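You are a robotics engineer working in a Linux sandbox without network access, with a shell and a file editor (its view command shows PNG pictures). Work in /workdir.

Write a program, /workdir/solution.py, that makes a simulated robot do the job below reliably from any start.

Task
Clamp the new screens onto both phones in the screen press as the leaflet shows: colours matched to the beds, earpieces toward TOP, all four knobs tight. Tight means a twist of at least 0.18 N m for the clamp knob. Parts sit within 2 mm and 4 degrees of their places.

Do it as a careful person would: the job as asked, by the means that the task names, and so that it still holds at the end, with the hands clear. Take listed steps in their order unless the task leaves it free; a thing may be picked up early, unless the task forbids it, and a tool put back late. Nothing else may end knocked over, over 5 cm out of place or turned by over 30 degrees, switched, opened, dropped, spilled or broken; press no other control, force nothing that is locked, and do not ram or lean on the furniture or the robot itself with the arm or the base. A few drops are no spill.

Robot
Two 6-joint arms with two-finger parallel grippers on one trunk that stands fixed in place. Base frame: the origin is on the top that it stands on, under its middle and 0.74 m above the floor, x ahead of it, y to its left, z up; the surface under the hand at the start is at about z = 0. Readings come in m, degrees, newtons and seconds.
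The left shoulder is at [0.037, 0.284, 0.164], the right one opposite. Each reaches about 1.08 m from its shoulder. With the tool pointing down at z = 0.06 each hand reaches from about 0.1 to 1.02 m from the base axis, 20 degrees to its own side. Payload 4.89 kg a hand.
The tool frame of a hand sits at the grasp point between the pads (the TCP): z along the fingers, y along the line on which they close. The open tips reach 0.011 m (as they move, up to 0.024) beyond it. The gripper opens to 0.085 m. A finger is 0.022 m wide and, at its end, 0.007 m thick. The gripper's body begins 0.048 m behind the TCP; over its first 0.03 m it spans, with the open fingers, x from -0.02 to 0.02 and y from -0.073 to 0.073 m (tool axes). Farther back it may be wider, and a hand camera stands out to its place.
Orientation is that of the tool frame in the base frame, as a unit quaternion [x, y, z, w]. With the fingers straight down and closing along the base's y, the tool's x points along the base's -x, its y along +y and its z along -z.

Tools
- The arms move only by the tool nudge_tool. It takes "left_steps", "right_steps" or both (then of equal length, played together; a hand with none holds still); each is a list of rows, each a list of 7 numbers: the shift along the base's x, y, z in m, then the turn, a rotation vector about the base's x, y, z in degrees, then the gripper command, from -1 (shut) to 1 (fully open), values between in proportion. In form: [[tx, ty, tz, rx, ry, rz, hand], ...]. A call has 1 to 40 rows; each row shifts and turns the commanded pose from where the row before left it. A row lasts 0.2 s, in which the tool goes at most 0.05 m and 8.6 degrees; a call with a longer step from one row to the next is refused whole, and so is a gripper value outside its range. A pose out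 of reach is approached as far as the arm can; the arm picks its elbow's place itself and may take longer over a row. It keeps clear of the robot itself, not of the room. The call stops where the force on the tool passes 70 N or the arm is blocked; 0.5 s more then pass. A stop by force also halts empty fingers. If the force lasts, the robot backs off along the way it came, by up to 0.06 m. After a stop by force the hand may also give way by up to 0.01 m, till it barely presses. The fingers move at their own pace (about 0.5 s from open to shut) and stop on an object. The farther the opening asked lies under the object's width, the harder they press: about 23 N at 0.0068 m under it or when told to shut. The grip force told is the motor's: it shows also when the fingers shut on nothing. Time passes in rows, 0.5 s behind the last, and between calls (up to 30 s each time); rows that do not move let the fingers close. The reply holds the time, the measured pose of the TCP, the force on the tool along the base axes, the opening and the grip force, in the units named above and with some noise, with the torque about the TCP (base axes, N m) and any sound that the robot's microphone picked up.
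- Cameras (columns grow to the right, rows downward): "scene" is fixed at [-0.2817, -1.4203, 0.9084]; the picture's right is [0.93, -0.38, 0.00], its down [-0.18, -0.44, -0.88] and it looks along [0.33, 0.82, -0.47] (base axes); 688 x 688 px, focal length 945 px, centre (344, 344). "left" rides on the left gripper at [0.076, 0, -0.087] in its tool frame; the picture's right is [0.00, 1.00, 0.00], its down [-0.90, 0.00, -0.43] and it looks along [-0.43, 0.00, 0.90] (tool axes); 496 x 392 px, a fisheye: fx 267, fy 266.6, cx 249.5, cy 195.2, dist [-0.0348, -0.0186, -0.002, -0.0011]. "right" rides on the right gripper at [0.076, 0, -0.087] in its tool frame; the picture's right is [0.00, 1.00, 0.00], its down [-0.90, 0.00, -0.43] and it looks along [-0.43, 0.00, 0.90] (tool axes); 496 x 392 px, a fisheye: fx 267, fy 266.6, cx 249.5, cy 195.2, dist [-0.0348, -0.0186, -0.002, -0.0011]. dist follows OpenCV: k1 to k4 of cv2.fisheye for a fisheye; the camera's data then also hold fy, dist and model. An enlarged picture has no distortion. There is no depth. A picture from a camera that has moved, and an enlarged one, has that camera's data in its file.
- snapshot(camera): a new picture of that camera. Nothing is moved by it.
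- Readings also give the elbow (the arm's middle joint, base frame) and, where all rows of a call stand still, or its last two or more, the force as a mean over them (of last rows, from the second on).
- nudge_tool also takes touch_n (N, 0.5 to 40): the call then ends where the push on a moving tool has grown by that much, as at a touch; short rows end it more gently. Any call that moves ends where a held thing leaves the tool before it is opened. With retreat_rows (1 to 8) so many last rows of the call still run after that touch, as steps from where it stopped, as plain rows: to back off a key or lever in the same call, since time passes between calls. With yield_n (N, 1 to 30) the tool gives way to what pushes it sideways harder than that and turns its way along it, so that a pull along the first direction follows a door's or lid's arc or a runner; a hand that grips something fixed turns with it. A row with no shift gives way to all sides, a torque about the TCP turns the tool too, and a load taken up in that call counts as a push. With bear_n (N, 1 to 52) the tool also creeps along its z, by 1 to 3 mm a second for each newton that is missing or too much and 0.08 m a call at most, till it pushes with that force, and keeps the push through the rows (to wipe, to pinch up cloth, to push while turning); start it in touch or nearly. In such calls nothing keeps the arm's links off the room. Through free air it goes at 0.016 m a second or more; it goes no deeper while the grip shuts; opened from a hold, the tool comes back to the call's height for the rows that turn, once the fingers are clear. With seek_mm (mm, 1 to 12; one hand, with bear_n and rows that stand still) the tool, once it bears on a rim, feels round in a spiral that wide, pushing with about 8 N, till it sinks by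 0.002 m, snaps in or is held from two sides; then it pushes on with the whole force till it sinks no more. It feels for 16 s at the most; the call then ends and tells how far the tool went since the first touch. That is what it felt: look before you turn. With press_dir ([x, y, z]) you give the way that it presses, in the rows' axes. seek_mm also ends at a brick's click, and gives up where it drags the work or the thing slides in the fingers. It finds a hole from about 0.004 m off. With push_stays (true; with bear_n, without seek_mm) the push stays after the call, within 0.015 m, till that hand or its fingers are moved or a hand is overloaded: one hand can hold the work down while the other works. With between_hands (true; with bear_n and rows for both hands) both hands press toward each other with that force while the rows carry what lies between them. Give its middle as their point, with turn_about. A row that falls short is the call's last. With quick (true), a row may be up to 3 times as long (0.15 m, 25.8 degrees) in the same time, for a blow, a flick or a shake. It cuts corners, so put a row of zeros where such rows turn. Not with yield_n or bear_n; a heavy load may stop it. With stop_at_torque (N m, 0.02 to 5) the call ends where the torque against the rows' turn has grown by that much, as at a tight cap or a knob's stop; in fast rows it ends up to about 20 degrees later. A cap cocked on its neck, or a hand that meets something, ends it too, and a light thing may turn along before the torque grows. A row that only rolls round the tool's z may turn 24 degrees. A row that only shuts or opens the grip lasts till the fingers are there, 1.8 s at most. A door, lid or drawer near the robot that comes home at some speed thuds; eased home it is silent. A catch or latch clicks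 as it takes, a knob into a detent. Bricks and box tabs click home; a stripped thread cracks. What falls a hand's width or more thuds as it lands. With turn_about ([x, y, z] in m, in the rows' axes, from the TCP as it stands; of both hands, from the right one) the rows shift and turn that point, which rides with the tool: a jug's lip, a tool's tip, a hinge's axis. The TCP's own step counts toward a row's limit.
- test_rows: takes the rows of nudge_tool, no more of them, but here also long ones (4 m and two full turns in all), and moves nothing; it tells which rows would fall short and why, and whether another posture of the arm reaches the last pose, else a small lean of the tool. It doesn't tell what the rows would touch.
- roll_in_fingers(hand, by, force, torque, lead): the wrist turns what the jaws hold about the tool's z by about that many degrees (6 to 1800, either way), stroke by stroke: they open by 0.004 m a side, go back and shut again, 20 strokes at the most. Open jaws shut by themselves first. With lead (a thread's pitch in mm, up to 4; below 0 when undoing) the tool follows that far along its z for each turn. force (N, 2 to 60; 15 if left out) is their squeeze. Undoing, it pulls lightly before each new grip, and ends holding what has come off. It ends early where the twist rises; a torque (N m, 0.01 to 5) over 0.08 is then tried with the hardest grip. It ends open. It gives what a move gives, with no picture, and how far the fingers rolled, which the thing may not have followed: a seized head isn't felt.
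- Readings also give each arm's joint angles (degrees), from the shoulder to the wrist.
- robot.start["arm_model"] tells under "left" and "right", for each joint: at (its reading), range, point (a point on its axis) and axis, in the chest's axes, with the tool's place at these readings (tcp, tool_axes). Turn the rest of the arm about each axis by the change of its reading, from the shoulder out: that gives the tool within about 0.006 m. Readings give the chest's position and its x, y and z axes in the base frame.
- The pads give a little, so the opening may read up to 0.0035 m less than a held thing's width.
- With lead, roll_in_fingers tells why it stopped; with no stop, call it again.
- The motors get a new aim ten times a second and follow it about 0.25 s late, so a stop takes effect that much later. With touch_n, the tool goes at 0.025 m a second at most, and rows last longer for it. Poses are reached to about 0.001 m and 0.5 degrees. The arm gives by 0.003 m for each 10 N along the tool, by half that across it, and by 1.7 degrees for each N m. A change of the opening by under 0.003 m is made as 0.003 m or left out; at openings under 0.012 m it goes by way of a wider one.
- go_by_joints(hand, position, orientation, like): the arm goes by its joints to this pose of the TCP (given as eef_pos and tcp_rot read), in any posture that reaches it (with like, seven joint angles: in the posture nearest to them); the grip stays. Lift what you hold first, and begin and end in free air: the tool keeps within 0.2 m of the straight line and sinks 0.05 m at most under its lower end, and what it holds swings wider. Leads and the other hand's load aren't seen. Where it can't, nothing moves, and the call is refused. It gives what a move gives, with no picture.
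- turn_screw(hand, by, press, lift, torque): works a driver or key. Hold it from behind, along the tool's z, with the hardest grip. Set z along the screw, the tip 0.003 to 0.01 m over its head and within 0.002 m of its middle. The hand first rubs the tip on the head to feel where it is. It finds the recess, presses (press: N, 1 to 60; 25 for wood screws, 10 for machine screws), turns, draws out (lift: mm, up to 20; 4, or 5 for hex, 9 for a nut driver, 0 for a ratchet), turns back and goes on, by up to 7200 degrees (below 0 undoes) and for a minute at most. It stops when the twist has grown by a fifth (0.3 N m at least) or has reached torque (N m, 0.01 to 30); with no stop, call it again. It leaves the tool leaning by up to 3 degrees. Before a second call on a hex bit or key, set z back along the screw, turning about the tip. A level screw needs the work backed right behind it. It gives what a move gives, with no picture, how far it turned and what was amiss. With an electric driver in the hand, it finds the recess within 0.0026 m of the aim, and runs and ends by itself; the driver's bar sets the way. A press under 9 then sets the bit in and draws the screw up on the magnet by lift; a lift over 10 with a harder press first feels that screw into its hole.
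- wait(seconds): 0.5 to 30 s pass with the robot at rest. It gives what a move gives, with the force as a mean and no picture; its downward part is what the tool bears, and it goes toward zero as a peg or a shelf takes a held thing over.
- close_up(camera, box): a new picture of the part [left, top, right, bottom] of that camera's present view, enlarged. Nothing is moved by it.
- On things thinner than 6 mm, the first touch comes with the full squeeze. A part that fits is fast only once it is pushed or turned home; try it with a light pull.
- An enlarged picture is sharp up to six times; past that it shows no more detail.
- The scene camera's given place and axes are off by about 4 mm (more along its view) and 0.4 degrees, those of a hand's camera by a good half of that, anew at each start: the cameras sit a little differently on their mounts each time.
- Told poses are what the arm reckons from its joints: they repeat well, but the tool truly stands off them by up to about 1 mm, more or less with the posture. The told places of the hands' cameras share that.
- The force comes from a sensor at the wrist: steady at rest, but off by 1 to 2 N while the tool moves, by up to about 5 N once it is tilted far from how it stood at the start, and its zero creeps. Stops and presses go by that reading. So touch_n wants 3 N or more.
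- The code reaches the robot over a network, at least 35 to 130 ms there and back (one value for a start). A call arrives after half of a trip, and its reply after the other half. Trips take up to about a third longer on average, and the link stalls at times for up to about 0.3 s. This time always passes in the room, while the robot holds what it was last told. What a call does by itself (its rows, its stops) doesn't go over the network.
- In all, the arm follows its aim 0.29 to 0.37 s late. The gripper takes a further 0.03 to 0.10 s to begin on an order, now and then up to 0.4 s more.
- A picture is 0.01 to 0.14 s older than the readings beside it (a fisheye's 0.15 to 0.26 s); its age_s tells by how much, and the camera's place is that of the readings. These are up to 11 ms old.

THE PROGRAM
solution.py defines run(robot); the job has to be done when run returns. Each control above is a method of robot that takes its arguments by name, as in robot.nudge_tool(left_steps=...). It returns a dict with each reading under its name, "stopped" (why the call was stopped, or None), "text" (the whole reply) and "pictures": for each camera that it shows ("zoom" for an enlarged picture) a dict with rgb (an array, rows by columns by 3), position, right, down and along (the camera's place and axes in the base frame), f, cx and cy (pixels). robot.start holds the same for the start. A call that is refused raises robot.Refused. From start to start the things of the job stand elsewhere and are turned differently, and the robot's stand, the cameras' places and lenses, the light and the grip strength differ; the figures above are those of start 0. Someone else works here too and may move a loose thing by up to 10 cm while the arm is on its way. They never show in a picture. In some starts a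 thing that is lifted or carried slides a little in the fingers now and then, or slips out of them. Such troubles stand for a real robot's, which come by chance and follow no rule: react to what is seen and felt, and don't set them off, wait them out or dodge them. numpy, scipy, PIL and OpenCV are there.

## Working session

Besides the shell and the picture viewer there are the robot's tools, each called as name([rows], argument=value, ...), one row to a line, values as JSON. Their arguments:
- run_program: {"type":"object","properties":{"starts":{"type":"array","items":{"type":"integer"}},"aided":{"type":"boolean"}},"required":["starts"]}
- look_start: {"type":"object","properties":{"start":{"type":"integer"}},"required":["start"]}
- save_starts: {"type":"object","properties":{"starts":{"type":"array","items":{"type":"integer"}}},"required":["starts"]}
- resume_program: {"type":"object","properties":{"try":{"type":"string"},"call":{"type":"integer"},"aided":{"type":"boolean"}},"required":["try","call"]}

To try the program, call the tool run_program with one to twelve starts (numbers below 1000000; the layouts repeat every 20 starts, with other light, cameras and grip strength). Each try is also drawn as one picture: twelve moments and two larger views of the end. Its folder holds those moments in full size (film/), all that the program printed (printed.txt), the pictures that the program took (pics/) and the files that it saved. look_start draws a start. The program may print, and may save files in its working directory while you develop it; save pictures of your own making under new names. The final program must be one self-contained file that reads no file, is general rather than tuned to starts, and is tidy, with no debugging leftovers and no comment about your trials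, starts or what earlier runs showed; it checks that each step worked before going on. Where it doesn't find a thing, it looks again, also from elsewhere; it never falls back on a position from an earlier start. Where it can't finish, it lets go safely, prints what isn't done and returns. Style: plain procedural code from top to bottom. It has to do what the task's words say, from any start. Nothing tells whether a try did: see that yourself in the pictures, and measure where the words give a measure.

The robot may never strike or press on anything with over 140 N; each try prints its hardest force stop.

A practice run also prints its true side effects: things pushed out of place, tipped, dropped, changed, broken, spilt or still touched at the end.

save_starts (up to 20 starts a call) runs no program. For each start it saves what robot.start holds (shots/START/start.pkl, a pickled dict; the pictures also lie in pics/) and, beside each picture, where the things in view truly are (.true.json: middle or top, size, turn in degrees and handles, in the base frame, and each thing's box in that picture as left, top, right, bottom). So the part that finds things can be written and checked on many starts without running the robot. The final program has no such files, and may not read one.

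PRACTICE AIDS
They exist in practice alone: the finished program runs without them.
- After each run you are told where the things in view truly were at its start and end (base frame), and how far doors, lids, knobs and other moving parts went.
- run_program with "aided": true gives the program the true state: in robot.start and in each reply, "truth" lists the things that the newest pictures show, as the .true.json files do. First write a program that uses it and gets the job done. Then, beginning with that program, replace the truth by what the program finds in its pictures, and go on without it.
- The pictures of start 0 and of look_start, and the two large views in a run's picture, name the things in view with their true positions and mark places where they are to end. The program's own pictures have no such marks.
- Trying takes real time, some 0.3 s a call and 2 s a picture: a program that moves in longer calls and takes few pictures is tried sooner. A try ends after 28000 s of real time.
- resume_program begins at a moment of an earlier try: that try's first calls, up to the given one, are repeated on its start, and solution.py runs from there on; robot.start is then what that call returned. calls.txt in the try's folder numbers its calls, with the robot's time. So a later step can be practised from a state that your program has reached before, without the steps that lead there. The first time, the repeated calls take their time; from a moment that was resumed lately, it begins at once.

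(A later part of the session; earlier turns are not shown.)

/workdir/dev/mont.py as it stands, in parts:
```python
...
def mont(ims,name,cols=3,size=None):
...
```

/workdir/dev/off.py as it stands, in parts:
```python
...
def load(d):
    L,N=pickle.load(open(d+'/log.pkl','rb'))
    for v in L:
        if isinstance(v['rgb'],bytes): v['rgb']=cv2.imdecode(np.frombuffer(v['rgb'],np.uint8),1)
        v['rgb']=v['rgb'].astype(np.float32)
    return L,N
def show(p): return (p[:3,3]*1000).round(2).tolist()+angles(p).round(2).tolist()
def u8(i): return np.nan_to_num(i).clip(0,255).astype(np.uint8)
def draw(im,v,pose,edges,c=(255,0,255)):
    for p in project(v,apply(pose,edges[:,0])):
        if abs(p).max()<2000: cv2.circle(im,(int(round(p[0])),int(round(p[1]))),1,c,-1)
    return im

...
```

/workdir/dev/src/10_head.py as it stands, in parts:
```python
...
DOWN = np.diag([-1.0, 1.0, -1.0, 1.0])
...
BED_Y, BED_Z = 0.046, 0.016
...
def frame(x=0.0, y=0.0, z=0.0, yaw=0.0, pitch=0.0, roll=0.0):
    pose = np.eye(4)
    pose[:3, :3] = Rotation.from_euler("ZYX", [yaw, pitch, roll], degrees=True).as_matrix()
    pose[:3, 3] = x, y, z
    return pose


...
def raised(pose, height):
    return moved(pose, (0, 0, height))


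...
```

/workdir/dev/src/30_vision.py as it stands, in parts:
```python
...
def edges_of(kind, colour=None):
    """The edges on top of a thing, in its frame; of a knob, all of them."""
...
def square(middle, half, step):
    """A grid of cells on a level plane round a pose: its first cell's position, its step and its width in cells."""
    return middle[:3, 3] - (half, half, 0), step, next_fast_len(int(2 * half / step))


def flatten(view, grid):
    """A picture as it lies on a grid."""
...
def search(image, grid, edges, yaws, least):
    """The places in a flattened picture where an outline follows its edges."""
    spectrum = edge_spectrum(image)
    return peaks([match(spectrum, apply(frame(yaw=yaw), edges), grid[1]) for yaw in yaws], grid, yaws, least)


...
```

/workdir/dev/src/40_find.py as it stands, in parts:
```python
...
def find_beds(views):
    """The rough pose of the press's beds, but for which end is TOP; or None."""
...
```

run_program(starts=[123,174,169,175,176,177,178], aided=true)

```text
start 123: the program ran to its end; ended at 2511 s after 1083 calls; force stops 0; side effects: none; picture: runs/037_start123/film.png
truly, at the start (base frame, m): white phone body middle [0.177, 0.155, 0.015], turned -98.0 degrees; white phone screen middle [0.19, 0.242, 0.012], turned -98.0 degrees; rubber pad middle [0.332, 0.133, 0.013], turned -98.0 degrees; pressure plate middle [0.344, 0.22, 0.014], turned -98.0 degrees; clamp bar middle [0.484, 0.367, 0.005], turned -18.0 degrees; black phone body middle [0.096, -0.172, 0.015], turned -100.0 degrees; black phone screen middle [0.08, -0.258, 0.012], turned -100.0 degrees; rubber pad middle [0.25, -0.2, 0.013], turned -100.0 degrees; pressure plate middle [0.234, -0.287, 0.014], turned -100.0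 degrees; clamp bar middle [0.282, -0.463, 0.005], turned 3.0 degrees; clamp knob middle [0.354, 0.379, 0.01], turned 54.0 degrees; clamp knob middle [0.285, 0.494, 0.01], turned -151.0 degrees; clamp knob middle [0.224, -0.421, 0.01], turned -172.0 degrees; clamp knob middle [0.386, -0.359, 0.01], turned -64.0 degrees; press leaflet middle [0.545, 0.001, 0.133], turned -91.0 degrees; red phone middle [0.296, -0.73, 0.029], turned -90.0 degrees
truly, at the end (base frame, m): white phone body middle [0.268, 0.031, 0.02], turned -90.0 degrees; white phone screen middle [0.268, 0.031, 0.025], turned -90.0 degrees; rubber pad middle [0.268, 0.031, 0.028], turned -90.0 degrees; pressure plate middle [0.268, 0.031, 0.033], turned -90.0 degrees; clamp bar middle [0.267, 0.031, 0.041], turned -90.0 degrees; black phone body middle [0.268, -0.061, 0.02], turned -90.0 degrees; black phone screen middle [0.268, -0.061, 0.025], turned -90.0 degrees; rubber pad middle [0.268, -0.061, 0.028], turned -90.0 degrees; pressure plate middle [0.268, -0.061, 0.033], turned -90.0 degrees; clamp bar middle [0.268, -0.061, 0.041], turned 90.0 degrees; clamp knob middle [0.184, 0.031, 0.057], turned -86.0 degrees; clamp knob middle [0.352, -0.061, 0.057], turned 166.0 degrees; clamp knob middle [0.184, -0.061, 0.057], turned 140.0 degrees; clamp knob middle [0.352, 0.031, 0.057], turned -144.0 degrees; press leaflet middle [0.545, 0.001, 0.133], turned -91.0 degrees; ribbed screen rest middle [0.261, 0.188, 0.006], turned -98.0 degrees
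Both screens are clamped and all four knobs are tight.

start 174: the program ran to its end; ended at 2238 s after 971 calls; force stops 0; side effects: none; picture: runs/037_start174/film.png
truly, at the start (base frame, m): white phone body middle [0.233, 0.292, 0.015], turned -92.0 degrees; white phone screen middle [0.236, 0.38, 0.012], turned -92.0 degrees; rubber pad middle [0.389, 0.286, 0.013], turned -92.0 degrees; pressure plate middle [0.392, 0.374, 0.014], turned -92.0 degrees; clamp bar middle [0.482, 0.479, 0.005], turned -91.0 degrees; black phone body middle [0.266, -0.054, 0.015], turned -88.0 degrees; black phone screen middle [0.269, -0.142, 0.012], turned -88.0 degrees; rubber pad middle [0.422, -0.048, 0.013], turned -88.0 degrees; pressure plate middle [0.425, -0.136, 0.014], turned -88.0 degrees; clamp bar middle [0.312, -0.326, 0.005], turned 38.0 degrees; clamp knob middle [0.444, 0.597, 0.01], turned -177.0 degrees; clamp knob middle [0.346, 0.562, 0.01], turned -32.0 degrees; clamp knob middle [0.41, -0.363, 0.01], turned -6.0 degrees; clamp knob middle [0.487, 0.038, 0.01], turned -157.0 degrees; press leaflet middle [0.629, 0.196, 0.133], turned -90.0 degrees; ribbed screen rest middle [0.313, 0.333, 0.006], turned -92.0 degrees
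truly, at the end (base frame, m): white phone body middle [0.368, 0.181, 0.02], turned -90.0 degrees; white phone screen middle [0.368, 0.181, 0.025], turned -90.0 degrees; rubber pad middle [0.368, 0.181, 0.028], turned -90.0 degrees; pressure plate middle [0.368, 0.181, 0.033], turned -90.0 degrees; clamp bar middle [0.368, 0.181, 0.041], turned -90.0 degrees; black phone body middle [0.368, 0.089, 0.02], turned -90.0 degrees; black phone screen middle [0.368, 0.089, 0.025], turned -90.0 degrees; rubber pad middle [0.367, 0.088, 0.028], turned -90.0 degrees; pressure plate middle [0.368, 0.089, 0.033], turned -90.0 degrees; clamp bar middle [0.368, 0.089, 0.041], turned 91.0 degrees; clamp knob middle [0.452, 0.089, 0.057], turned 159.0 degrees; clamp knob middle [0.452, 0.181, 0.057], turned -84.0 degrees; clamp knob middle [0.284, 0.089, 0.057], turned -74.0 degrees; clamp knob middle [0.284, 0.181, 0.057], turned 151.0 degrees; ribbed screen rest middle [0.346, -0.095, 0.006], turned -88.0 degrees; press leaflet middle [0.629, 0.196, 0.133], turned -90.0 degrees
Both screens are clamped and all four knobs are tight.

start 169: the program ran to its end; ended at 2699 s after 1242 calls; force stops 0; side effects: none; picture: runs/037_start169/film.png
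truly, at the start (base frame, m): white phone body middle [0.157, 0.12, 0.015], turned -75.0 degrees; white phone screen middle [0.135, 0.205, 0.012], turned -75.0 degrees; rubber pad middle [0.308, 0.16, 0.013], turned -75.0 degrees; pressure plate middle [0.286, 0.245, 0.014], turned -75.0 degrees; clamp bar middle [0.287, 0.37, 0.005], turned 84.0 degrees; black phone body middle [0.191, -0.157, 0.015], turned -91.0 degrees; black phone screen middle [0.189, -0.245, 0.012], turned -91.0 degrees; rubber pad middle [0.346, -0.159, 0.013], turned -91.0 degrees; pressure plate middle [0.345, -0.247, 0.014], turned -91.0 degrees; clamp bar middle [0.236, -0.377, 0.005], turned -89.0 degrees; clamp knob middle [0.273, 0.454, 0.01], turned 132.0 degrees; clamp knob middle [0.46, 0.277, 0.01], turned -80.0 degrees; clamp knob middle [0.396, -0.338, 0.01], turned 87.0 degrees; clamp knob middle [0.514, -0.306, 0.01], turned -134.0 degrees; press leaflet middle [0.567, 0.0, 0.133], turned -91.0 degrees; red phone middle [0.346, -0.73, 0.029], turned -90.0 degrees
truly, at the end (base frame, m): white phone body middle [0.318, 0.031, 0.02], turned -90.0 degrees; white phone screen middle [0.318, 0.031, 0.025], turned -90.0 degrees; rubber pad middle [0.318, 0.031, 0.028], turned -90.0 degrees; pressure plate middle [0.318, 0.031, 0.033], turned -90.0 degrees; clamp bar middle [0.318, 0.031, 0.041], turned 90.0 degrees; black phone body middle [0.318, -0.061, 0.02], turned -90.0 degrees; black phone screen middle [0.317, -0.06, 0.025], turned -90.0 degrees; rubber pad middle [0.318, -0.061, 0.028], turned -90.0 degrees; pressure plate middle [0.318, -0.061, 0.033], turned -90.0 degrees; clamp bar middle [0.318, -0.061, 0.041], turned -90.0 degrees; clamp knob middle [0.402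, -0.061, 0.057], turned 96.0 degrees; clamp knob middle [0.234, 0.031, 0.057], turned -158.0 degrees; clamp knob middle [0.234, -0.061, 0.057], turned -11.0 degrees; clamp knob middle [0.402, 0.031, 0.057], turned -167.0 degrees; press leaflet middle [0.567, 0.0, 0.133], turned -91.0 degrees; ribbed screen rest middle [0.222, 0.182, 0.006], turned -75.0 degrees
Both screens are clamped and all four knobs are tight.

start 175: the program ran to its end; ended at 548 s after 285 calls; force stops 0; side effects: none; picture: runs/037_start175/film.png
truly, at the start (base frame, m): white phone body middle [0.235, 0.304, 0.015], turned -83.0 degrees; white phone screen middle [0.225, 0.392, 0.012], turned -83.0 degrees; rubber pad middle [0.39, 0.322, 0.013], turned -83.0 degrees; pressure plate middle [0.38, 0.409, 0.014], turned -83.0 degrees; clamp bar middle [0.473, 0.631, 0.005], turned 109.0 degrees; black phone body middle [0.246, -0.037, 0.015], turned -92.0 degrees; black phone screen middle [0.242, -0.125, 0.012], turned -92.0 degrees; rubber pad middle [0.401, -0.044, 0.013], turned -92.0 degrees; pressure plate middle [0.398, -0.132, 0.014], turned -92.0 degrees; clamp bar middle [0.314, -0.28, 0.005], turned -93.0 degrees; clamp knob middle [0.37, 0.515, 0.01], turned -67.0 degrees; clamp knob middle [0.629, 0.459, 0.01], turned -156.0 degrees; clamp knob middle [0.656, -0.232, 0.01], turned -172.0 degrees; clamp knob middle [0.456, -0.285, 0.01], turned 31.0 degrees; press leaflet middle [0.627, 0.172, 0.133], turned -90.0 degrees; ribbed screen rest middle [0.308, 0.357, 0.006], turned -83.0 degrees
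truly, at the end (base frame, m): white phone body middle [0.235, 0.304, 0.015], turned -83.0 degrees; white phone screen middle [0.225, 0.392, 0.012], turned -83.0 degrees; rubber pad middle [0.39, 0.322, 0.013], turned -83.0 degrees; pressure plate middle [0.38, 0.409, 0.014], turned -83.0 degrees; clamp bar middle [0.473, 0.631, 0.005], turned 109.0 degrees; black phone body middle [0.246, -0.037, 0.015], turned -92.0 degrees; black phone screen middle [0.242, -0.125, 0.012], turned -92.0 degrees; rubber pad middle [0.401, -0.044, 0.013], turned -92.0 degrees; pressure plate middle [0.398, -0.132, 0.014], turned -92.0 degrees; clamp bar middle [0.314, -0.28, 0.005], turned -93.0 degrees; clamp knob middle [0.37, 0.515, 0.01], turned -67.0 degrees; clamp knob middle [0.629, 0.459, 0.01], turned -156.0 degrees; clamp knob middle [0.656, -0.232, 0.01], turned -172.0 degrees; clamp knob middle [0.456, -0.285, 0.01], turned 31.0 degrees; ribbed screen rest middle [0.322, -0.085, 0.006], turned -92.0 degrees; press leaflet middle [0.627, 0.172, 0.133], turned -90.0 degrees
Not done: the press and its leaflet were not found. The knobs are not tight. Still to be put in place: body, screen, pad, plate, bar, knob.

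start 176: the program ran to its end; ended at 2401 s after 1036 calls; force stops 0; side effects: none; picture: runs/037_start176/film.png
truly, at the start (base frame, m): white phone body middle [0.265, 0.327, 0.015], turned -103.0 degrees; white phone screen middle [0.286, 0.412, 0.012], turned -103.0 degrees; rubber pad middle [0.417, 0.29, 0.013], turned -103.0 degrees; pressure plate middle [0.437, 0.376, 0.014], turned -103.0 degrees; clamp bar middle [0.412, 0.51, 0.005], turned -88.0 degrees; black phone body middle [0.219, -0.032, 0.015], turned -89.0 degrees; black phone screen middle [0.222, -0.12, 0.012], turned -89.0 degrees; rubber pad middle [0.375, -0.028, 0.013], turned -89.0 degrees; pressure plate middle [0.378, -0.116, 0.014], turned -89.0 degrees; clamp bar middle [0.417, -0.246, 0.005], turned 121.0 degrees; clamp knob middle [0.51, 0.643, 0.01], turned 158.0 degrees; clamp knob middle [0.309, 0.637, 0.01], turned 134.0 degrees; clamp knob middle [0.194, -0.338, 0.01], turned -133.0 degrees; clamp knob middle [0.443, -0.383, 0.01], turned 69.0 degrees; press leaflet middle [0.639, 0.06, 0.133], turned -92.0 degrees; ribbed screen rest middle [0.351, 0.351, 0.006], turned -103.0 degrees
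truly, at the end (base frame, m): white phone body middle [0.368, 0.181, 0.02], turned -91.0 degrees; white phone screen middle [0.368, 0.181, 0.025], turned -90.0 degrees; rubber pad middle [0.369, 0.181, 0.028], turned -90.0 degrees; pressure plate middle [0.368, 0.181, 0.033], turned -90.0 degrees; clamp bar middle [0.368, 0.181, 0.041], turned -90.0 degrees; black phone body middle [0.368, 0.089, 0.02], turned -90.0 degrees; black phone screen middle [0.367, 0.089, 0.025], turned -90.0 degrees; rubber pad middle [0.368, 0.089, 0.028], turned -90.0 degrees; pressure plate middle [0.368, 0.089, 0.033], turned -90.0 degrees; clamp bar middle [0.368, 0.089, 0.041], turned 91.0 degrees; clamp knob middle [0.452, 0.181, 0.057], turned 162.0 degrees; clamp knob middle [0.284, 0.181, 0.057], turned 3.0 degrees; clamp knob middle [0.284, 0.089, 0.057], turned 77.0 degrees; clamp knob middle [0.452, 0.089, 0.056], turned 1.0 degrees; ribbed screen rest middle [0.299, -0.074, 0.006], turned -89.0 degrees; press leaflet middle [0.639, 0.06, 0.133], turned -92.0 degrees
Both screens are clamped and all four knobs are tight.

start 177: the program ran to its end; ended at 2369 s after 1037 calls; force stops 0; side effects: none; picture: runs/037_start177/film.png
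truly, at the start (base frame, m): white phone body middle [0.217, 0.303, 0.015], turned -84.0 degrees; white phone screen middle [0.207, 0.391, 0.012], turned -84.0 degrees; rubber pad middle [0.372, 0.32, 0.013], turned -84.0 degrees; pressure plate middle [0.362, 0.408, 0.014], turned -84.0 degrees; clamp bar middle [0.365, 0.517, 0.005], turned -91.0 degrees; black phone body middle [0.263, -0.068, 0.015], turned -75.0 degrees; black phone screen middle [0.285, -0.153, 0.012], turned -75.0 degrees; rubber pad middle [0.414, -0.029, 0.013], turned -75.0 degrees; pressure plate middle [0.436, -0.114, 0.014], turned -75.0 degrees; clamp bar middle [0.281, -0.318, 0.005], turned -130.0 degrees; clamp knob middle [0.264, 0.624, 0.01], turned 106.0 degrees; clamp knob middle [0.497, 0.491, 0.01], turned 93.0 degrees; clamp knob middle [0.623, -0.164, 0.01], turned -95.0 degrees; clamp knob middle [0.497, -0.295, 0.01], turned -167.0 degrees; press leaflet middle [0.649, 0.122, 0.133], turned -91.0 degrees; ribbed screen rest middle [0.35, -0.091, 0.006], turned -75.0 degrees
truly, at the end (base frame, m): white phone body middle [0.368, 0.181, 0.02], turned -90.0 degrees; white phone screen middle [0.368, 0.181, 0.025], turned -90.0 degrees; rubber pad middle [0.368, 0.181, 0.028], turned -90.0 degrees; pressure plate middle [0.368, 0.181, 0.033], turned -90.0 degrees; clamp bar middle [0.368, 0.18, 0.041], turned -90.0 degrees; black phone body middle [0.368, 0.089, 0.02], turned -90.0 degrees; black phone screen middle [0.368, 0.089, 0.025], turned -90.0 degrees; rubber pad middle [0.368, 0.089, 0.028], turned -90.0 degrees; pressure plate middle [0.368, 0.089, 0.033], turned -90.0 degrees; clamp bar middle [0.368, 0.089, 0.041], turned -90.0 degrees; clamp knob middle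 [0.452, 0.089, 0.057], turned 59.0 degrees; clamp knob middle [0.284, 0.181, 0.057], turned 45.0 degrees; clamp knob middle [0.452, 0.181, 0.057], turned -146.0 degrees; clamp knob middle [0.284, 0.089, 0.057], turned 130.0 degrees; ribbed screen rest middle [0.35, -0.091, 0.006], turned -75.0 degrees; press leaflet middle [0.649, 0.122, 0.133], turned -91.0 degrees
Both screens are clamped and all four knobs are tight.

start 178: the program ran to its end; ended at 2286 s after 1006 calls; force stops 0; side effects: none; picture: runs/037_start178/film.png
truly, at the start (base frame, m): white phone body middle [0.216, 0.274, 0.015], turned -95.0 degrees; white phone screen middle [0.223, 0.361, 0.012], turned -95.0 degrees; rubber pad middle [0.371, 0.261, 0.013], turned -95.0 degrees; pressure plate middle [0.379, 0.349, 0.014], turned -95.0 degrees; clamp bar middle [0.341, 0.608, 0.005], turned -119.0 degrees; black phone body middle [0.207, -0.076, 0.015], turned -86.0 degrees; black phone screen middle [0.213, -0.164, 0.012], turned -86.0 degrees; rubber pad middle [0.363, -0.066, 0.013], turned -86.0 degrees; pressure plate middle [0.368, -0.154, 0.014], turned -86.0 degrees; clamp bar middle [0.411, -0.249, 0.005], turned -88.0 degrees; clamp knob middle [0.519, 0.393, 0.01], turned -105.0 degrees; clamp knob middle [0.356, 0.509, 0.01], turned 64.0 degrees; clamp knob middle [0.235, -0.304, 0.01], turned -61.0 degrees; clamp knob middle [0.449, -0.349, 0.01], turned 169.0 degrees; press leaflet middle [0.587, 0.119, 0.133], turned -93.0 degrees; ribbed screen rest middle [0.297, 0.311, 0.006], turned -95.0 degrees
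truly, at the end (base frame, m): white phone body middle [0.318, 0.131, 0.02], turned -90.0 degrees; white phone screen middle [0.318, 0.131, 0.025], turned -90.0 degrees; rubber pad middle [0.318, 0.131, 0.028], turned -90.0 degrees; pressure plate middle [0.318, 0.131, 0.033], turned -90.0 degrees; clamp bar middle [0.318, 0.039, 0.041], turned 90.0 degrees; black phone body middle [0.318, 0.039, 0.02], turned -90.0 degrees; black phone screen middle [0.318, 0.039, 0.025], turned -90.0 degrees; rubber pad middle [0.318, 0.039, 0.028], turned -90.0 degrees; pressure plate middle [0.318, 0.039, 0.033], turned -90.0 degrees; clamp bar middle [0.318, 0.131, 0.041], turned -90.0 degrees; clamp knob middle [0.234, 0.131, 0.057], turned 170.0 degrees; clamp knob middle [0.402, 0.131, 0.057], turned 32.0 degrees; clamp knob middle [0.234, 0.039, 0.057], turned -109.0 degrees; clamp knob middle [0.402, 0.039, 0.057], turned 117.0 degrees; press leaflet middle [0.587, 0.119, 0.133], turned -93.0 degrees; ribbed screen rest middle [0.288, -0.115, 0.006], turned -86.0 degrees
Both screens are clamped and all four knobs are tight.
```

```bash
cd /workdir; cat runs/037_start175/dbg.txt | cut -c1-260 | head -40; grep -h TORQUE runs/037_*/dbg.txt | cut -c1-140; for d in runs/037_*; do echo $d $(awk '/CHOOSE/{printf " %s", substr($4,1,2)} / lower False/{printf "x"} / lower True/{printf "."} /DROPPED/{printf "D"} /left the tool/{printf "S"} /pick False/{printf "p"} /SHOVE/{printf "V"} /NEAR.*None/{printf "n"} /LOOSE/{printf "U"} /DONE/{printf "|"}' $d/dbg.txt); done
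```

```text
 112.0 #59 ROOM 0.742 0.742 [542.0 174.0 0.0 1.0 0.0 0.0]
 112.0 #59 LOOSE v15 pad(0.405,-0.044,v8.6) knob(0.457,-0.281,v8.0) plate(0.400,-0.128,v7.4) body(0.242,-0.043,v7.0) pad(0.390,0.317,v6.3) body(0.240,0.301,v6.0) screen(0.249,-0.125,v5.7) knob(0.652,-0.228,v5.5) knob(0.369,0.512,v5.0) plate(0.381,0.407,v4.8) b
 163.5 #86 CALIB v24 right False None [0.0 0.0 0.0 0.0 0.0 0.0] None ((-46, 0.49), (-46, 0.49))
 263.7 #142 ROOM 0.746 0.742 [542.0 174.0 0.0 1.0 0.0 0.0]
 263.7 #142 LOOSE v40 pad(0.405,-0.044,v8.6) knob(0.457,-0.281,v8.0) plate(0.400,-0.128,v7.4) body(0.242,-0.043,v7.0) pad(0.390,0.317,v6.3) body(0.240,0.301,v6.0) screen(0.249,-0.125,v5.7) knob(0.652,-0.228,v5.5) knob(0.369,0.512,v5.0) plate(0.381,0.407,v4.8) 
 316.9 #169 CALIB v49 left False None [0.0 0.0 0.0 0.0 0.0 0.0] None ((196, 0.55), (196, 0.55))
 418.3 #225 ROOM 0.746 0.742 [542.0 174.0 0.0 1.0 0.0 0.0]
 418.3 #225 LOOSE v65 pad(0.405,-0.044,v8.6) knob(0.457,-0.281,v8.0) plate(0.400,-0.128,v7.4) body(0.242,-0.043,v7.0) pad(0.390,0.317,v6.3) body(0.240,0.301,v6.0) screen(0.249,-0.125,v5.7) knob(0.652,-0.228,v5.5) knob(0.369,0.512,v5.0) plate(0.381,0.407,v4.8) 
 486.7 #252 CALIB v74 right True [368.8 134.5 16.4 -0.1 0.0 0.0] [0.1 3.2 3.0 -0.1 0.1 -0.2] 1 ((2114, 1.0), (2114, 1.0))
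 542.0 #283 CALIB v83 left False None [0.0 0.0 0.0 0.0 0.0 0.0] 1 ((162, 0.54), (162, 0.54))
 547.8 #285 END tests 95 cpu 45
2413.9 #1016 TORQUE 20.7 [0.0, 0.11, 0.06, 0.14, 0.26, 0.33, 0.35, 0.22, 0.27, 0.21, 0.22]
2443.7 #1037 TORQUE 20.7 [0.0, 0.14, 0.14, 0.06, 0.0, 0.02, 0.0, 0.02, 0.01, -0.06, 0.0]
2473.9 #1058 TORQUE 21.2 [0.0, 0.11, 0.11, 0.09, 0.04, 0.05, 0.01, 0.09, 0.16, 0.27, 0.24]
2503.7 #1079 TORQUE 21.0 [0.0, 0.15, 0.16, 0.24, 0.25, 0.23, 0.2, 0.13, 0.14, 0.22, 0.13]
2607.8 #1183 TORQUE 25.8 [0.0, 0.28, 0.23, 0.18, 0.18, 0.11, 0.07, 0.07, 0.07, 0.01, -0.02]
2633.5 #1200 TORQUE 26.0 [0.0, 0.15, 0.11, 0.12, 0.01, 0.03, 0.14, 0.15, 0.16, 0.14, 0.24]
2664.7 #1221 TORQUE 25.8 [0.0, 0.19, 0.15, 0.12, 0.16, 0.06, 0.0, -0.05, -0.03, -0.06, 0.08]
2691.1 #1238 TORQUE 26.0 [0.0, 0.16, 0.13, 0.03, -0.04, -0.06, 0.16, 0.18, 0.18, 0.14, 0.28]
2138.8 #904 TORQUE 29.7 [0.0, 0.09, 0.15, 0.2, 0.21, 0.31, 0.34, 0.32, 0.4, 0.28, 0.22]
2169.3 #925 TORQUE 29.9 [0.0, 0.17, 0.15, 0.19, 0.21, 0.33, 0.34, 0.31, 0.32, 0.39, 0.38]
2200.0 #946 TORQUE 30.0 [0.0, 0.17, 0.15, 0.12, 0.1, 0.19, 0.22, 0.34, 0.37, 0.39, 0.3]
2230.5 #967 TORQUE 30.0 [0.0, 0.18, 0.18, 0.22, 0.27, 0.3, 0.32, 0.17, 0.22, 0.25, 0.25]
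2309.5 #977 TORQUE 26.8 [0.0, 0.36, 0.38, 0.34, 0.31, 0.32, 0.28, 0.28, 0.18, 0.14, 0.19]
2335.6 #994 TORQUE 26.4 [0.0, 0.14, 0.18, 0.18, 0.21, 0.18, 0.22, 0.18, 0.19, 0.15, 0.21]
2367.0 #1015 TORQUE 26.7 [0.0, 0.13, 0.09, 0.13, 0.22, 0.29, 0.38, 0.36, 0.31, 0.34, 0.28]
2393.4 #1032 TORQUE 26.9 [0.0, 0.05, 0.14, 0.19, 0.15, 0.17, 0.24, 0.24, 0.2, 0.23, 0.22]
2272.5 #973 TORQUE 41.7 [0.0, 0.13, 0.21, 0.23, 0.25, 0.2, 0.32, 0.35, 0.33, 0.36, 0.45]
2303.3 #994 TORQUE 41.5 [0.0, 0.22, 0.19, 0.23, 0.26, 0.29, 0.37, 0.36, 0.45, 0.39, 0.46]
2334.4 #1015 TORQUE 41.5 [0.0, 0.2, 0.16, 0.25, 0.28, 0.4, 0.42, 0.37, 0.45, 0.3, 0.29]
2361.2 #1033 TORQUE 41.1 [0.0, 0.14, 0.13, 0.19, 0.24, 0.36, 0.32, 0.32, 0.38, 0.35, 0.33]
2191.8 #945 TORQUE 38.7 [0.0, 0.26, 0.24, 0.16, 0.06, 0.12, 0.22, 0.34, 0.45, 0.45, 0.46]
2218.8 #962 TORQUE 38.5 [0.0, 0.12, 0.17, 0.1, 0.18, 0.08, 0.13, 0.19, 0.24, 0.34, 0.14]
2250.1 #983 TORQUE 38.8 [0.0, 0.13, 0.14, 0.3, 0.3, 0.36, 0.31, 0.18, 0.32, 0.35, 0.41]
2278.4 #1002 TORQUE 39.1 [0.0, 0.21, 0.23, 0.34, 0.32, 0.36, 0.34, 0.32, 0.36, 0.34, 0.45]
runs/037_start123 U bo.| bo.| sc.| scp scxx.| pax.| pax.| pl.| pl.| ba.| ba.| kn.| kn.| kn.| kn.|
runs/037_start169 U boxx.| bo.| sc.| scxx.| paxxxxxxx. paxxx.| paxxxxxxx. pax.| pl.| pl.| ba.| ba.| kn.| kn.| kn.| kn.|
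runs/037_start174 U bo.| bo.| sc.| sc.| pa.| pa.| pl.| pl.| ba.| ba.| kn.| kn.| kn.| kn kn.|
runs/037_start175 UUU
runs/037_start176 UU bo.| bo.| sc.| sc.| pa.| pa.| pl.| pl.| ba.| ba.| kn.| kn.| kn.| kn.|
runs/037_start177 U bo.| bo.| sc. sc.| scS scx.| pa.| pa.| pl.| pl.| ba.| ba.| kn.| kn.| kn.| kn.|
runs/037_start178 U bo.| boS bo.| sc.| sc.| pa.| pa.| pl.| pl.| ba.| baS ba.| kn.| kn.| kn.| kn.|
```

```bash
cd /workdir; cat > dev/t43.py <<'E'
from off import *
L,N=load('runs/037_start175')
print([ (i,v['tag'],v['hand'][0]) for i,v in enumerate(L) if v['tag']!='survey'][::3])
for n in (16,41,66):
    S=[v for v in L[:n] if v['tag']=='survey']
    for v in S: v['aim']=frame(*(v['tool']@DOWN@frame(0.095))[:2,3])
    print(show(find_beds(S)))
S=L[:16]
for v in S:
    grid = square(raised(v["aim"], BED_Z), 0.36, 0.003)
    print([(round(s,2),np.round(show(p)[:4])) for s,p in search(flatten(v, grid), grid, edges_of("beds"), range(-90, 90, 4), 0.6)])
rough=find_beds(S)
mont([draw(u8(v['rgb']).copy(),v,rough,edges_of('beds')) for v in L[16:25]],'t43',3,480)
E
python3 dev/t43.py; grep -v "nudge_tool\|roll_in" runs/037_start169/dbg.txt | cut -c1-200 | head -90
```

```text
[(16, 'calibrate', 'r'), (19, 'calibrate', 'r'), (22, 'calibrate', 'r'), (41, 'calibrate', 'l'), (44, 'calibrate', 'l'), (47, 'calibrate', 'l'), (66, 'calibrate', 'r'), (69, 'calibrate', 'r'), (72, 'calibrate', 'r'), (75, 'calibrate', 'l'), (78, 'calibrate', 'l'), (81, 'calibrate', 'l')]
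[364.37, 136.3, 16.0, 2.0, 0.0, 0.0]
[364.37, 136.3, 16.0, 2.0, 0.0, 0.0]
[364.37, 136.3, 16.0, 2.0, 0.0, 0.0]
[(np.float32(0.81), array([372., 136.,  16.,   2.]))]
[(np.float32(0.82), array([371., 138.,  16.,   2.]))]
[(np.float32(0.87), array([364., 136.,  16.,   2.]))]
[(np.float32(0.81), array([366., 130.,  16.,  -2.])), (np.float32(0.61), array([234., 346.,  16.,   6.])), (np.float32(0.61), array([234., -89.,  16.,  -2.]))]
[(np.float32(0.8), array([371., 130.,  16.,   2.])), (np.float32(0.61), array([236., 346.,  16.,   6.]))]
[(np.float32(0.66), array([364., 134.,  16.,   2.]))]
[(np.float32(0.84), array([365., 138.,  16.,   2.]))]
[(np.float32(0.86), array([372., 138.,  16.,  -2.]))]
[(np.float32(0.83), array([368., 142.,  16.,  -2.]))]
[(np.float32(0.84), array([364., 134.,  16.,  -2.]))]
[(np.float32(0.84), array([372., 130.,  16.,  -2.]))]
[(np.float32(0.84), array([376., 135.,  16.,  -2.]))]
[]
[]
[]
[]
 110.8 #59 ROOM 0.698 0.594 [478.0 2.0 0.0 -1.0 0.0 0.0]
 110.8 #59 LOOSE v15 knob(0.462,0.277,v10.0) pad(0.349,-0.158,v8.7) pad(0.309,0.157,v8.2) knob(0.517,-0.314,v6.9) knob(0.400,-0.342,v6.8) plate(0.346,-0.251,v5.6) plate(0.288,0.244,v5.6) body(0.156,0.
 160.3 #86 CALIB v24 right True [318.1 -15.2 15.8 0.1 0.0 0.0] [0.2 -1.3 -0.8 -0.1 0.0 -0.0] 1 ((2100, 0.99), (2100, 0.99))
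 213.9 #117 CALIB v33 left True [318.1 -15.0 16.3 -0.0 0.0 0.0] [2.5 -2.8 0.7 -0.1 -0.3 -0.1] 1 ((2114, 1.0), (2114, 1.0))
 216.1 #120 CHOOSE body white [155.8 116.3 16.0 16.0 0.0 0.0] ('left', '[0.0 0.0 10.0 -0.0 0.0 0.0]', '[318.1 31.0 24.3 -0.0 0.0 0.0]') cpu 8
 216.1 #120  travel failed left [172.3 167.9 136.0 16.0 0.0 0.0] at [355.2 -51.8 145.2 -44.2 24.8 -0.2]
 224.8 #126  sight v35 ('[157.6 120.0 18.9 14.9 -0.1 0.2]', 'rel', '[2.7 3.0 2.9 -1.1 -0.1 0.2]') ((668, 0.97), (668, 0.97))
 236.1 #133  pick True 0.0568
 239.9 #136  grip v36 [0.0 0.2 0.2 -0.0 0.2 -0.3] ((312, 0.94), (312, 0.94))
 248.3 #141  lower False [ 0.4  0.2 16.1] 0.43
 252.8 #145  grip v37 [0.0 0.0 0.0 0.0 -0.1 -0.0] ((312, 0.94), (312, 0.94))
 262.5 #151  lower False [-0.2 -0.2 16.7] 0.32
 266.8 #155  grip v38 [0.0 -0.0 -0.0 -0.0 -0.1 -0.1] ((308, 0.94), (308, 0.94))
 278.5 #161  lower True [-0.1  0.1  0. ] 0.3
 287.3 #169  sight v40 ('[318.1 31.0 24.1 0.2 -0.1 -0.3]', 'rel', '[-0.1 0.1 -0.2 0.3 -0.1 -0.3]') ((668, 0.97), (676, 0.98))
 287.3 #169 DONE
 287.3 #171 CHOOSE body black [194.4 -160.3 16.0 0.0 0.0 0.0] ('left', '[0.0 0.0 10.0 0.0 0.0 0.0]', '[318.1 -61.0 24.3 -0.0 0.0 0.0]') cpu 10
 294.7 #177  sight v42 ('[190.8 -156.8 19.1 -0.8 -0.1 -0.3]', 'rel', '[-3.7 3.5 3.1 -0.8 -0.1 -0.3]') ((656, 0.97), (664, 0.97))
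 311.5 #188  pick True 0.0568
 315.1 #191  grip v43 [-0.2 0.7 0.2 -0.2 0.0 0.3] ((330, 0.97), (330, 0.97))
 323.9 #195  lower True [ 0.2  0.  -0.2] 0.16
 332.6 #203  sight v45 ('[318.5 -61.3 24.3 -0.1 0.2 0.1]', 'rel', '[0.3 -0.2 0.1 -0.1 0.2 0.1]') ((628, 0.95), (664, 0.97))
 332.6 #203 DONE
 347.1 #210 CHOOSE screen white [137.5 204.5 16.0 16.0 0.0 0.0] ('right', '[0.0 0.0 15.0 -0.0 0.0 0.0]', '[318.0 30.8 26.8 0.1 0.0 0.0]') cpu 13
 356.6 #216  sight v47 ('[134.7 205.0 13.6 15.0 -0.0 -0.6]', 'rel', '[-2.6 1.3 -2.4 -1.0 -0.0 -0.6]') ((398, 0.93), (398, 0.93))
 369.1 #224  pick True 0.0568
 374.2 #227  grip v48 [-0.1 0.1 0.0 -0.0 -0.2 0.2] ((112, 0.74), (118, 0.75))
 385.3 #233  lower True [ 0.2 -0.1  1.7] 0.49
 394.1 #241  sight v50 ('[318.0 31.1 25.8 -0.2 -0.4 -0.9]', 'rel', '[-0.0 0.3 -1.0 -0.3 -0.4 -0.9]') ((378, 0.91), (378, 0.91))
 394.1 #241 DONE
 406.9 #247 CHOOSE screen black [192.5 -243.5 16.0 0.0 0.0 0.0] ('left', '[0.0 0.0 15.0 0.0 0.0 0.0]', '[318.1 -61.0 27.3 -0.0 0.0 0.0]') cpu 15
 415.4 #253  sight v52 ('[189.5 -244.4 13.7 -0.8 -0.2 -0.1]', 'rel', '[-3.0 -1.0 -2.3 -0.8 -0.2 -0.1]') ((320, 0.99), (320, 0.99))
 431.9 #264  pick True 0.0568
 436.5 #267  grip v53 [-2.0 0.1 0.6 0.0 -0.9 0.0] ((118, 0.86), (118, 0.86))
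 446.5 #273  lower False [-0.1  0.1 10.6] 0.26
 450.8 #277  grip v54 [1.9 -0.1 -0.5 -0.0 1.0 0.8] ((142, 0.94), (142, 0.94))
 461.2 #283  lower False [ 0.3 -0.5  8.7] 0.36
 465.6 #287  grip v55 [-0.0 -0.1 0.1 -0.0 -0.0 0.4] ((138, 0.93), (138, 0.93))
 476.8 #293  lower True [-0.1  0.5  0.4] 0.36
 485.5 #301  sight v57 ('[317.8 -60.5 26.5 -0.1 -0.1 -0.6]', 'rel', '[-0.3 0.5 -0.8 -0.1 -0.1 -0.6]') ((284, 0.94), (288, 0.94))
 485.5 #301 DONE
 485.5 #303 CHOOSE pad None [308.5 156.5 16.0 16.0 0.0 0.0] ('left', '[0.0 0.0 14.0 -0.0 0.0 0.0]', '[318.1 31.0 31.3 -0.0 0.0 0.0]') cpu 17
 494.3 #309  sight v59 ('[308.4 160.2 14.9 14.9 0.0 -0.3]', 'rel', '[0.9 3.6 -1.1 -1.1 0.0 -0.3]') ((228, 0.99), (230, 1.0))
 510.5 #320  pick True 0.0568
 514.1 #323  grip v60 [-0.8 1.0 0.6 -0.0 -0.4 0.8] ((94, 0.91), (94, 0.91))
 524.5 #329  lower False [ 0.  -0.2  6.4] 0.35
 528.8 #333  grip v61 [-0.0 -0.1 0.1 -0.0 0.0 0.4] ((90, 0.89), (90, 0.89))
 539.4 #339  lower False [ 0.2 -0.3  6.5] 0.51
 543.7 #343  grip v62 [-0.0 -0.0 0.0 0.0 0.0 0.2] ((102, 0.94), (102, 0.94))
 548.9 #345  lower False [-0.   0.1  6.3] 0.26
 553.2 #349  grip v63 [0.0 0.0 -0.0 -0.0 -0.0 0.2] ((104, 0.95), (104, 0.95))
 558.3 #351  lower False [-0.  -0.2  6.8] 0.29
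 562.6 #355  grip v64 [0.0 -0.0 0.0 0.0 -0.0 0.0] ((98, 0.92), (98, 0.92))
 571.9 #360  lower False [ 0.4 -0.4  5.3] 0.29
 576.2 #364  grip v65 [0.0 0.0 0.0 -0.0 -0.0 0.0] ((96, 0.91), (96, 0.91))
 586.7 #370  lower False [0.1 0.4 5.5] 0.37
 591.0 #374  grip v66 [0.0 -0.1 0.1 0.0 -0.2 0.3] ((96, 0.91), (96, 0.91))
 597.7 #377  lower False [ 0.3 -0.2  6.2] 0.21
 600.1 #378  PUT FAILED True [317.4 30.7 81.0 0.1 0.1 -0.1]
 605.8 #381  grip v67 [0.5 0.1 -0.2 -0.1 0.6 -0.1] ((108, 0.97), (108, 0.97))
 616.2 #387  lower True [0.2 0.2 3.1] 0.16
 639.5 #402 NEAR v71 4 pad [150.0 -25.0 4.0 -89.9 0.0 0.0] -> [151.1 -24.9 4.6 90.3 -0.1 -0.2] 7 ((464, 1.0), (464, 1.0))
 645.3 #405 CHOOSE pad None [151.1 -24.9 4.6 90.3 -0.1 -0.2] ('left', '[0.0 0.0 15.4 180.0 0.0 0.0]', '[318.1 31.0 31.3 180.0 0.0 0.0]') cpu 23
 654.4 #411  sight v73 ('[150.9 -24.8 4.1 90.3 0.0 -0.2]', 'rel', '[0.1 0.2 -0.5 -0.0 0.1 -0.0]') ((232, 1.0), (232, 1.0))
 668.0 #420  pick True 0.0572
 672.8 #423  grip v74 [0.3 -0.1 -0.1 -0.0 0.3 0.0] ((102, 0.94), (102, 0.94))
 683.5 #429  lower False [0.  0.2 5.6] 0.43
 687.8 #433  grip v75 [-0.0 0.1 0.2 0.0 0.4 -0.5] ((90, 0.89), (90, 0.89))
 698.3 #439  lower False [-0.  -0.3  6.2] 0.31
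 702.7 #443  grip v76 [0.0 -0.1 -0.2 -0.0 -0.4 0.3] ((100, 0.93), (100, 0.93))
 709.3 #446  lower False [-0.  -0.4  5.8] 0.13
 713.7 #450  grip v77 [-0.0 0.0 0.1 -0.0 0.1 -0.1] ((100, 0.93), (100, 0.93))
 725.0 #456  lower True [ 0.3 -0.2 -0.4] 0.6
 733.9 #464  sight v79 ('[318.4 31.0 30.6 180.0 0.1 -0.2]', 'rel', '[-0.3 -0.1 -0.7 0.0 0.1 -0.2]') ((224, 0.98), (224, 0.98))
 733.9 #464 DONE
 733.9 #466 CHOOSE pad None [348.5 -157.5 16.0 0.0 0.0 0.0] ('left', '[0.0 0.0 14.0 0.0 0.0 0.0]', '[318.1 -61.0 31.3 -0.0 0.0 0.0]') cpu 25
 740.8 #472  sight v81 ('[346.6 -158.8 14.9 -0.8 -0.4 -0.0]', 'rel', '[-2.0 -1.3 -1.1 -0.8 -0.4 -0.0]') ((232, 1.0), (232, 1.0))
 757.4 #483  pick True 0.0568
 760.2 #486  grip v82 [-0.1 0.4 0.2 0.2 0.3 0.2] ((96, 0.91), (96, 0.91))
 769.6 #491  lower False [ 0.5 -0.4  5.5] 0.26
 774.0 #495  grip v83 [-0.5 -0.0 0.0 0.0 -0.3 0.0] ((78, 0.84), (92, 0.9))
 785.0 #501  lower False [ 0.2 -0.4  6.2] 0.39
 789.5 #505  grip v84 [-0.1 -0.0 0.0 -0.1 0.1 -0.0] ((80, 0.84), (86, 0.87))
 800.2 #511  lower False [-0.  -0.1  5.9] 0.34
 804.5 #515  grip v85 [0.0 0.0 -0.0 0.1 -0.1 0.1] ((74, 0.82), (94, 0.91))
 815.4 #521  lower False [-0.6  0.2  6.5] 0.32
 819.8 #525  grip v86 [-0.0 0.0 -0.0 -0.1 -0.0 0.0] ((76, 0.83), (96, 0.91))
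 830.7 #531  lower False [0.4 0.  5.7] 0.21
 835.1 #535  grip v87 [-0.3 -0.3 1.2 0.2 0.7 0.1] ((86, 0.87), (86, 0.87))
 845.7 #541  lower False [-0.3 -0.5  5.6] 0.41
```

View /workdir/pics/t43.png

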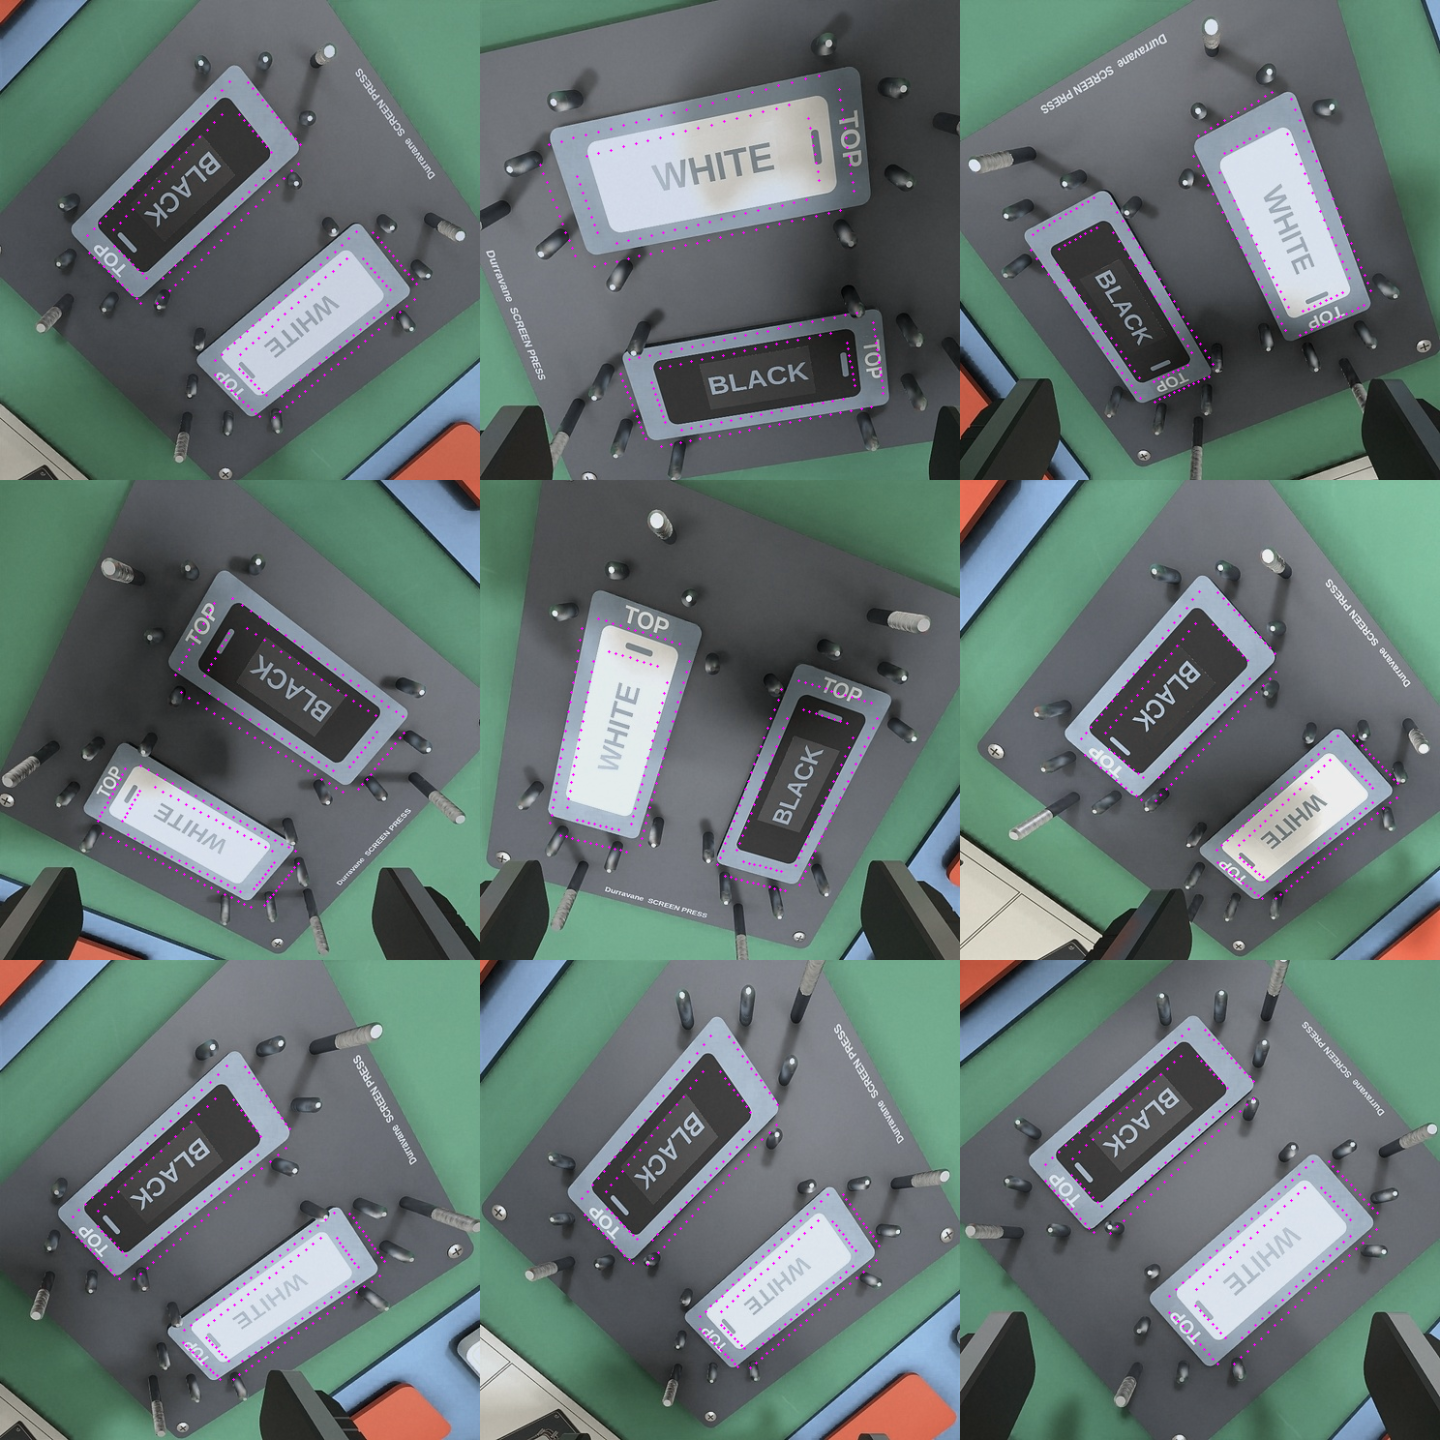

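```bash
cd /workdir; cat > dev/t44.py <<'E'
from off import *
L,N=load(sys.argv[1])
print(L[60]['truth'][:2])
E
python3 dev/t44.py runs/037_start169; sed -n '/CHOOSE pad/,/PUT FAILED/p' runs/037_start169/dbg.txt | head -40 | cut -c1-170
```

```text
[{'name': 'white phone body', 'centre': [0.318, 0.031, 0.02], 'size': [0.057, 0.124, 0.008], 'yaw': -90.0, 'tilt': 0, 'foot_top_z': [0.016, 0.024]}, {'name': 'white phone screen', 'centre': [0.318, 0.031, 0.025], 'size': [0.057, 0.124, 0.003], 'yaw': -90.0, 'tilt': 0, 'foot_top_z': [0.024, 0.027]}]
 485.5 #303 CHOOSE pad None [308.5 156.5 16.0 16.0 0.0 0.0] ('left', '[0.0 0.0 14.0 -0.0 0.0 0.0]', '[318.1 31.0 31.3 -0.0 0.0 0.0]') cpu 17
 494.3 #309  sight v59 ('[308.4 160.2 14.9 14.9 0.0 -0.3]', 'rel', '[0.9 3.6 -1.1 -1.1 0.0 -0.3]') ((228, 0.99), (230, 1.0))
 506.8 #318     nudge_tool {'touch_n': 5} [0.3083, 0.1608, 0.029] 0.0688 [-0.1, 0.6, 0.1] 
 510.5 #320  pick True 0.0568
 514.1 #323  grip v60 [-0.8 1.0 0.6 -0.0 -0.4 0.8] ((94, 0.91), (94, 0.91))
 524.5 #329     nudge_tool {'touch_n': 4} [0.3191, 0.0305, 0.0515] 0.0568 [-0.3, 0.8, -0.1] stopped in row 13 (left hand): touch | 
 524.5 #329  lower False [ 0.  -0.2  6.4] 0.35
 528.8 #333  grip v61 [-0.0 -0.1 0.1 -0.0 0.0 0.4] ((90, 0.89), (90, 0.89))
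 539.4 #339     nudge_tool {'touch_n': 4} [0.3194, 0.0306, 0.0515] 0.0568 [-0.2, 0.5, 0.8] stopped in row 14 (left hand): touch | 
 539.4 #339  lower False [ 0.2 -0.3  6.5] 0.51
 543.7 #343  grip v62 [-0.0 -0.0 0.0 0.0 0.0 0.2] ((102, 0.94), (102, 0.94))
 548.9 #345     nudge_tool {'touch_n': 4} [0.3191, 0.0311, 0.0513] 0.0568 [-1.3, 0.6, -0.6] stopped in row 14 (left hand): touch | 
 548.9 #345  lower False [-0.   0.1  6.3] 0.26
 553.2 #349  grip v63 [0.0 0.0 -0.0 -0.0 -0.0 0.2] ((104, 0.95), (104, 0.95))
 558.3 #351     nudge_tool {'touch_n': 4} [0.3198, 0.0308, 0.0518] 0.0568 [-1.2, 0.1, -0.3] stopped in row 13 (left hand): touch | 
 558.3 #351  lower False [-0.  -0.2  6.8] 0.29
 562.6 #355  grip v64 [0.0 -0.0 0.0 0.0 -0.0 0.0] ((98, 0.92), (98, 0.92))
 571.9 #360     nudge_tool {'touch_n': 4} [0.3189, 0.0307, 0.0503] 0.0568 [-0.4, 0.7, -0.9] stopped in row 14 (left hand): touch | 
 571.9 #360  lower False [ 0.4 -0.4  5.3] 0.29
 576.2 #364  grip v65 [0.0 0.0 0.0 -0.0 -0.0 0.0] ((96, 0.91), (96, 0.91))
 586.7 #370     nudge_tool {'touch_n': 4} [0.3192, 0.0321, 0.0505] 0.0568 [-0.8, -0.5, 0.5] stopped in row 14 (left hand): touch | 
 586.7 #370  lower False [0.1 0.4 5.5] 0.37
 591.0 #374  grip v66 [0.0 -0.1 0.1 0.0 -0.2 0.3] ((96, 0.91), (96, 0.91))
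 597.7 #377     nudge_tool {'touch_n': 4} [0.3195, 0.0304, 0.0511] 0.0568 [-1.9, 0.6, 0.5] stopped in row 14 (left hand): touch | 
 597.7 #377  lower False [ 0.3 -0.2  6.2] 0.21
 600.1 #378  PUT FAILED True [317.4 30.7 81.0 0.1 0.1 -0.1]
 645.3 #405 CHOOSE pad None [151.1 -24.9 4.6 90.3 -0.1 -0.2] ('left', '[0.0 0.0 15.4 180.0 0.0 0.0]', '[318.1 31.0 31.3 180.0 0.0 0.0]') cpu 23
 654.4 #411  sight v73 ('[150.9 -24.8 4.1 90.3 0.0 -0.2]', 'rel', '[0.1 0.2 -0.5 -0.0 0.1 -0.0]') ((232, 1.0), (232, 1.0))
 664.3 #418     nudge_tool {'touch_n': 5} [0.1508, -0.025, 0.019] 0.0688 [-0.4, -0.1, -0.2] 
 668.0 #420  pick True 0.0572
 672.8 #423  grip v74 [0.3 -0.1 -0.1 -0.0 0.3 0.0] ((102, 0.94), (102, 0.94))
 683.5 #429     nudge_tool {'touch_n': 4} [0.3188, 0.031, 0.0527] 0.0572 [-1.2, 0.1, 0.1] stopped in row 14 (left hand): touch | 
 683.5 #429  lower False [0.  0.2 5.6] 0.43
 687.8 #433  grip v75 [-0.0 0.1 0.2 0.0 0.4 -0.5] ((90, 0.89), (90, 0.89))
 698.3 #439     nudge_tool {'touch_n': 4} [0.3189, 0.0307, 0.053] 0.0572 [-1.1, -0.1, 0.2] stopped in row 13 (left hand): touch | 
 698.3 #439  lower False [-0.  -0.3  6.2] 0.31
 702.7 #443  grip v76 [0.0 -0.1 -0.2 -0.0 -0.4 0.3] ((100, 0.93), (100, 0.93))
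 709.3 #446     nudge_tool {'touch_n': 4} [0.3189, 0.0305, 0.0529] 0.0572 [-1.6, 0.1, 0.4] stopped in row 14 (left hand): touch | 
 709.3 #446  lower False [-0.  -0.4  5.8] 0.13
 713.7 #450  grip v77 [-0.0 0.0 0.1 -0.0 0.1 -0.1] ((100, 0.93), (100, 0.93))
```

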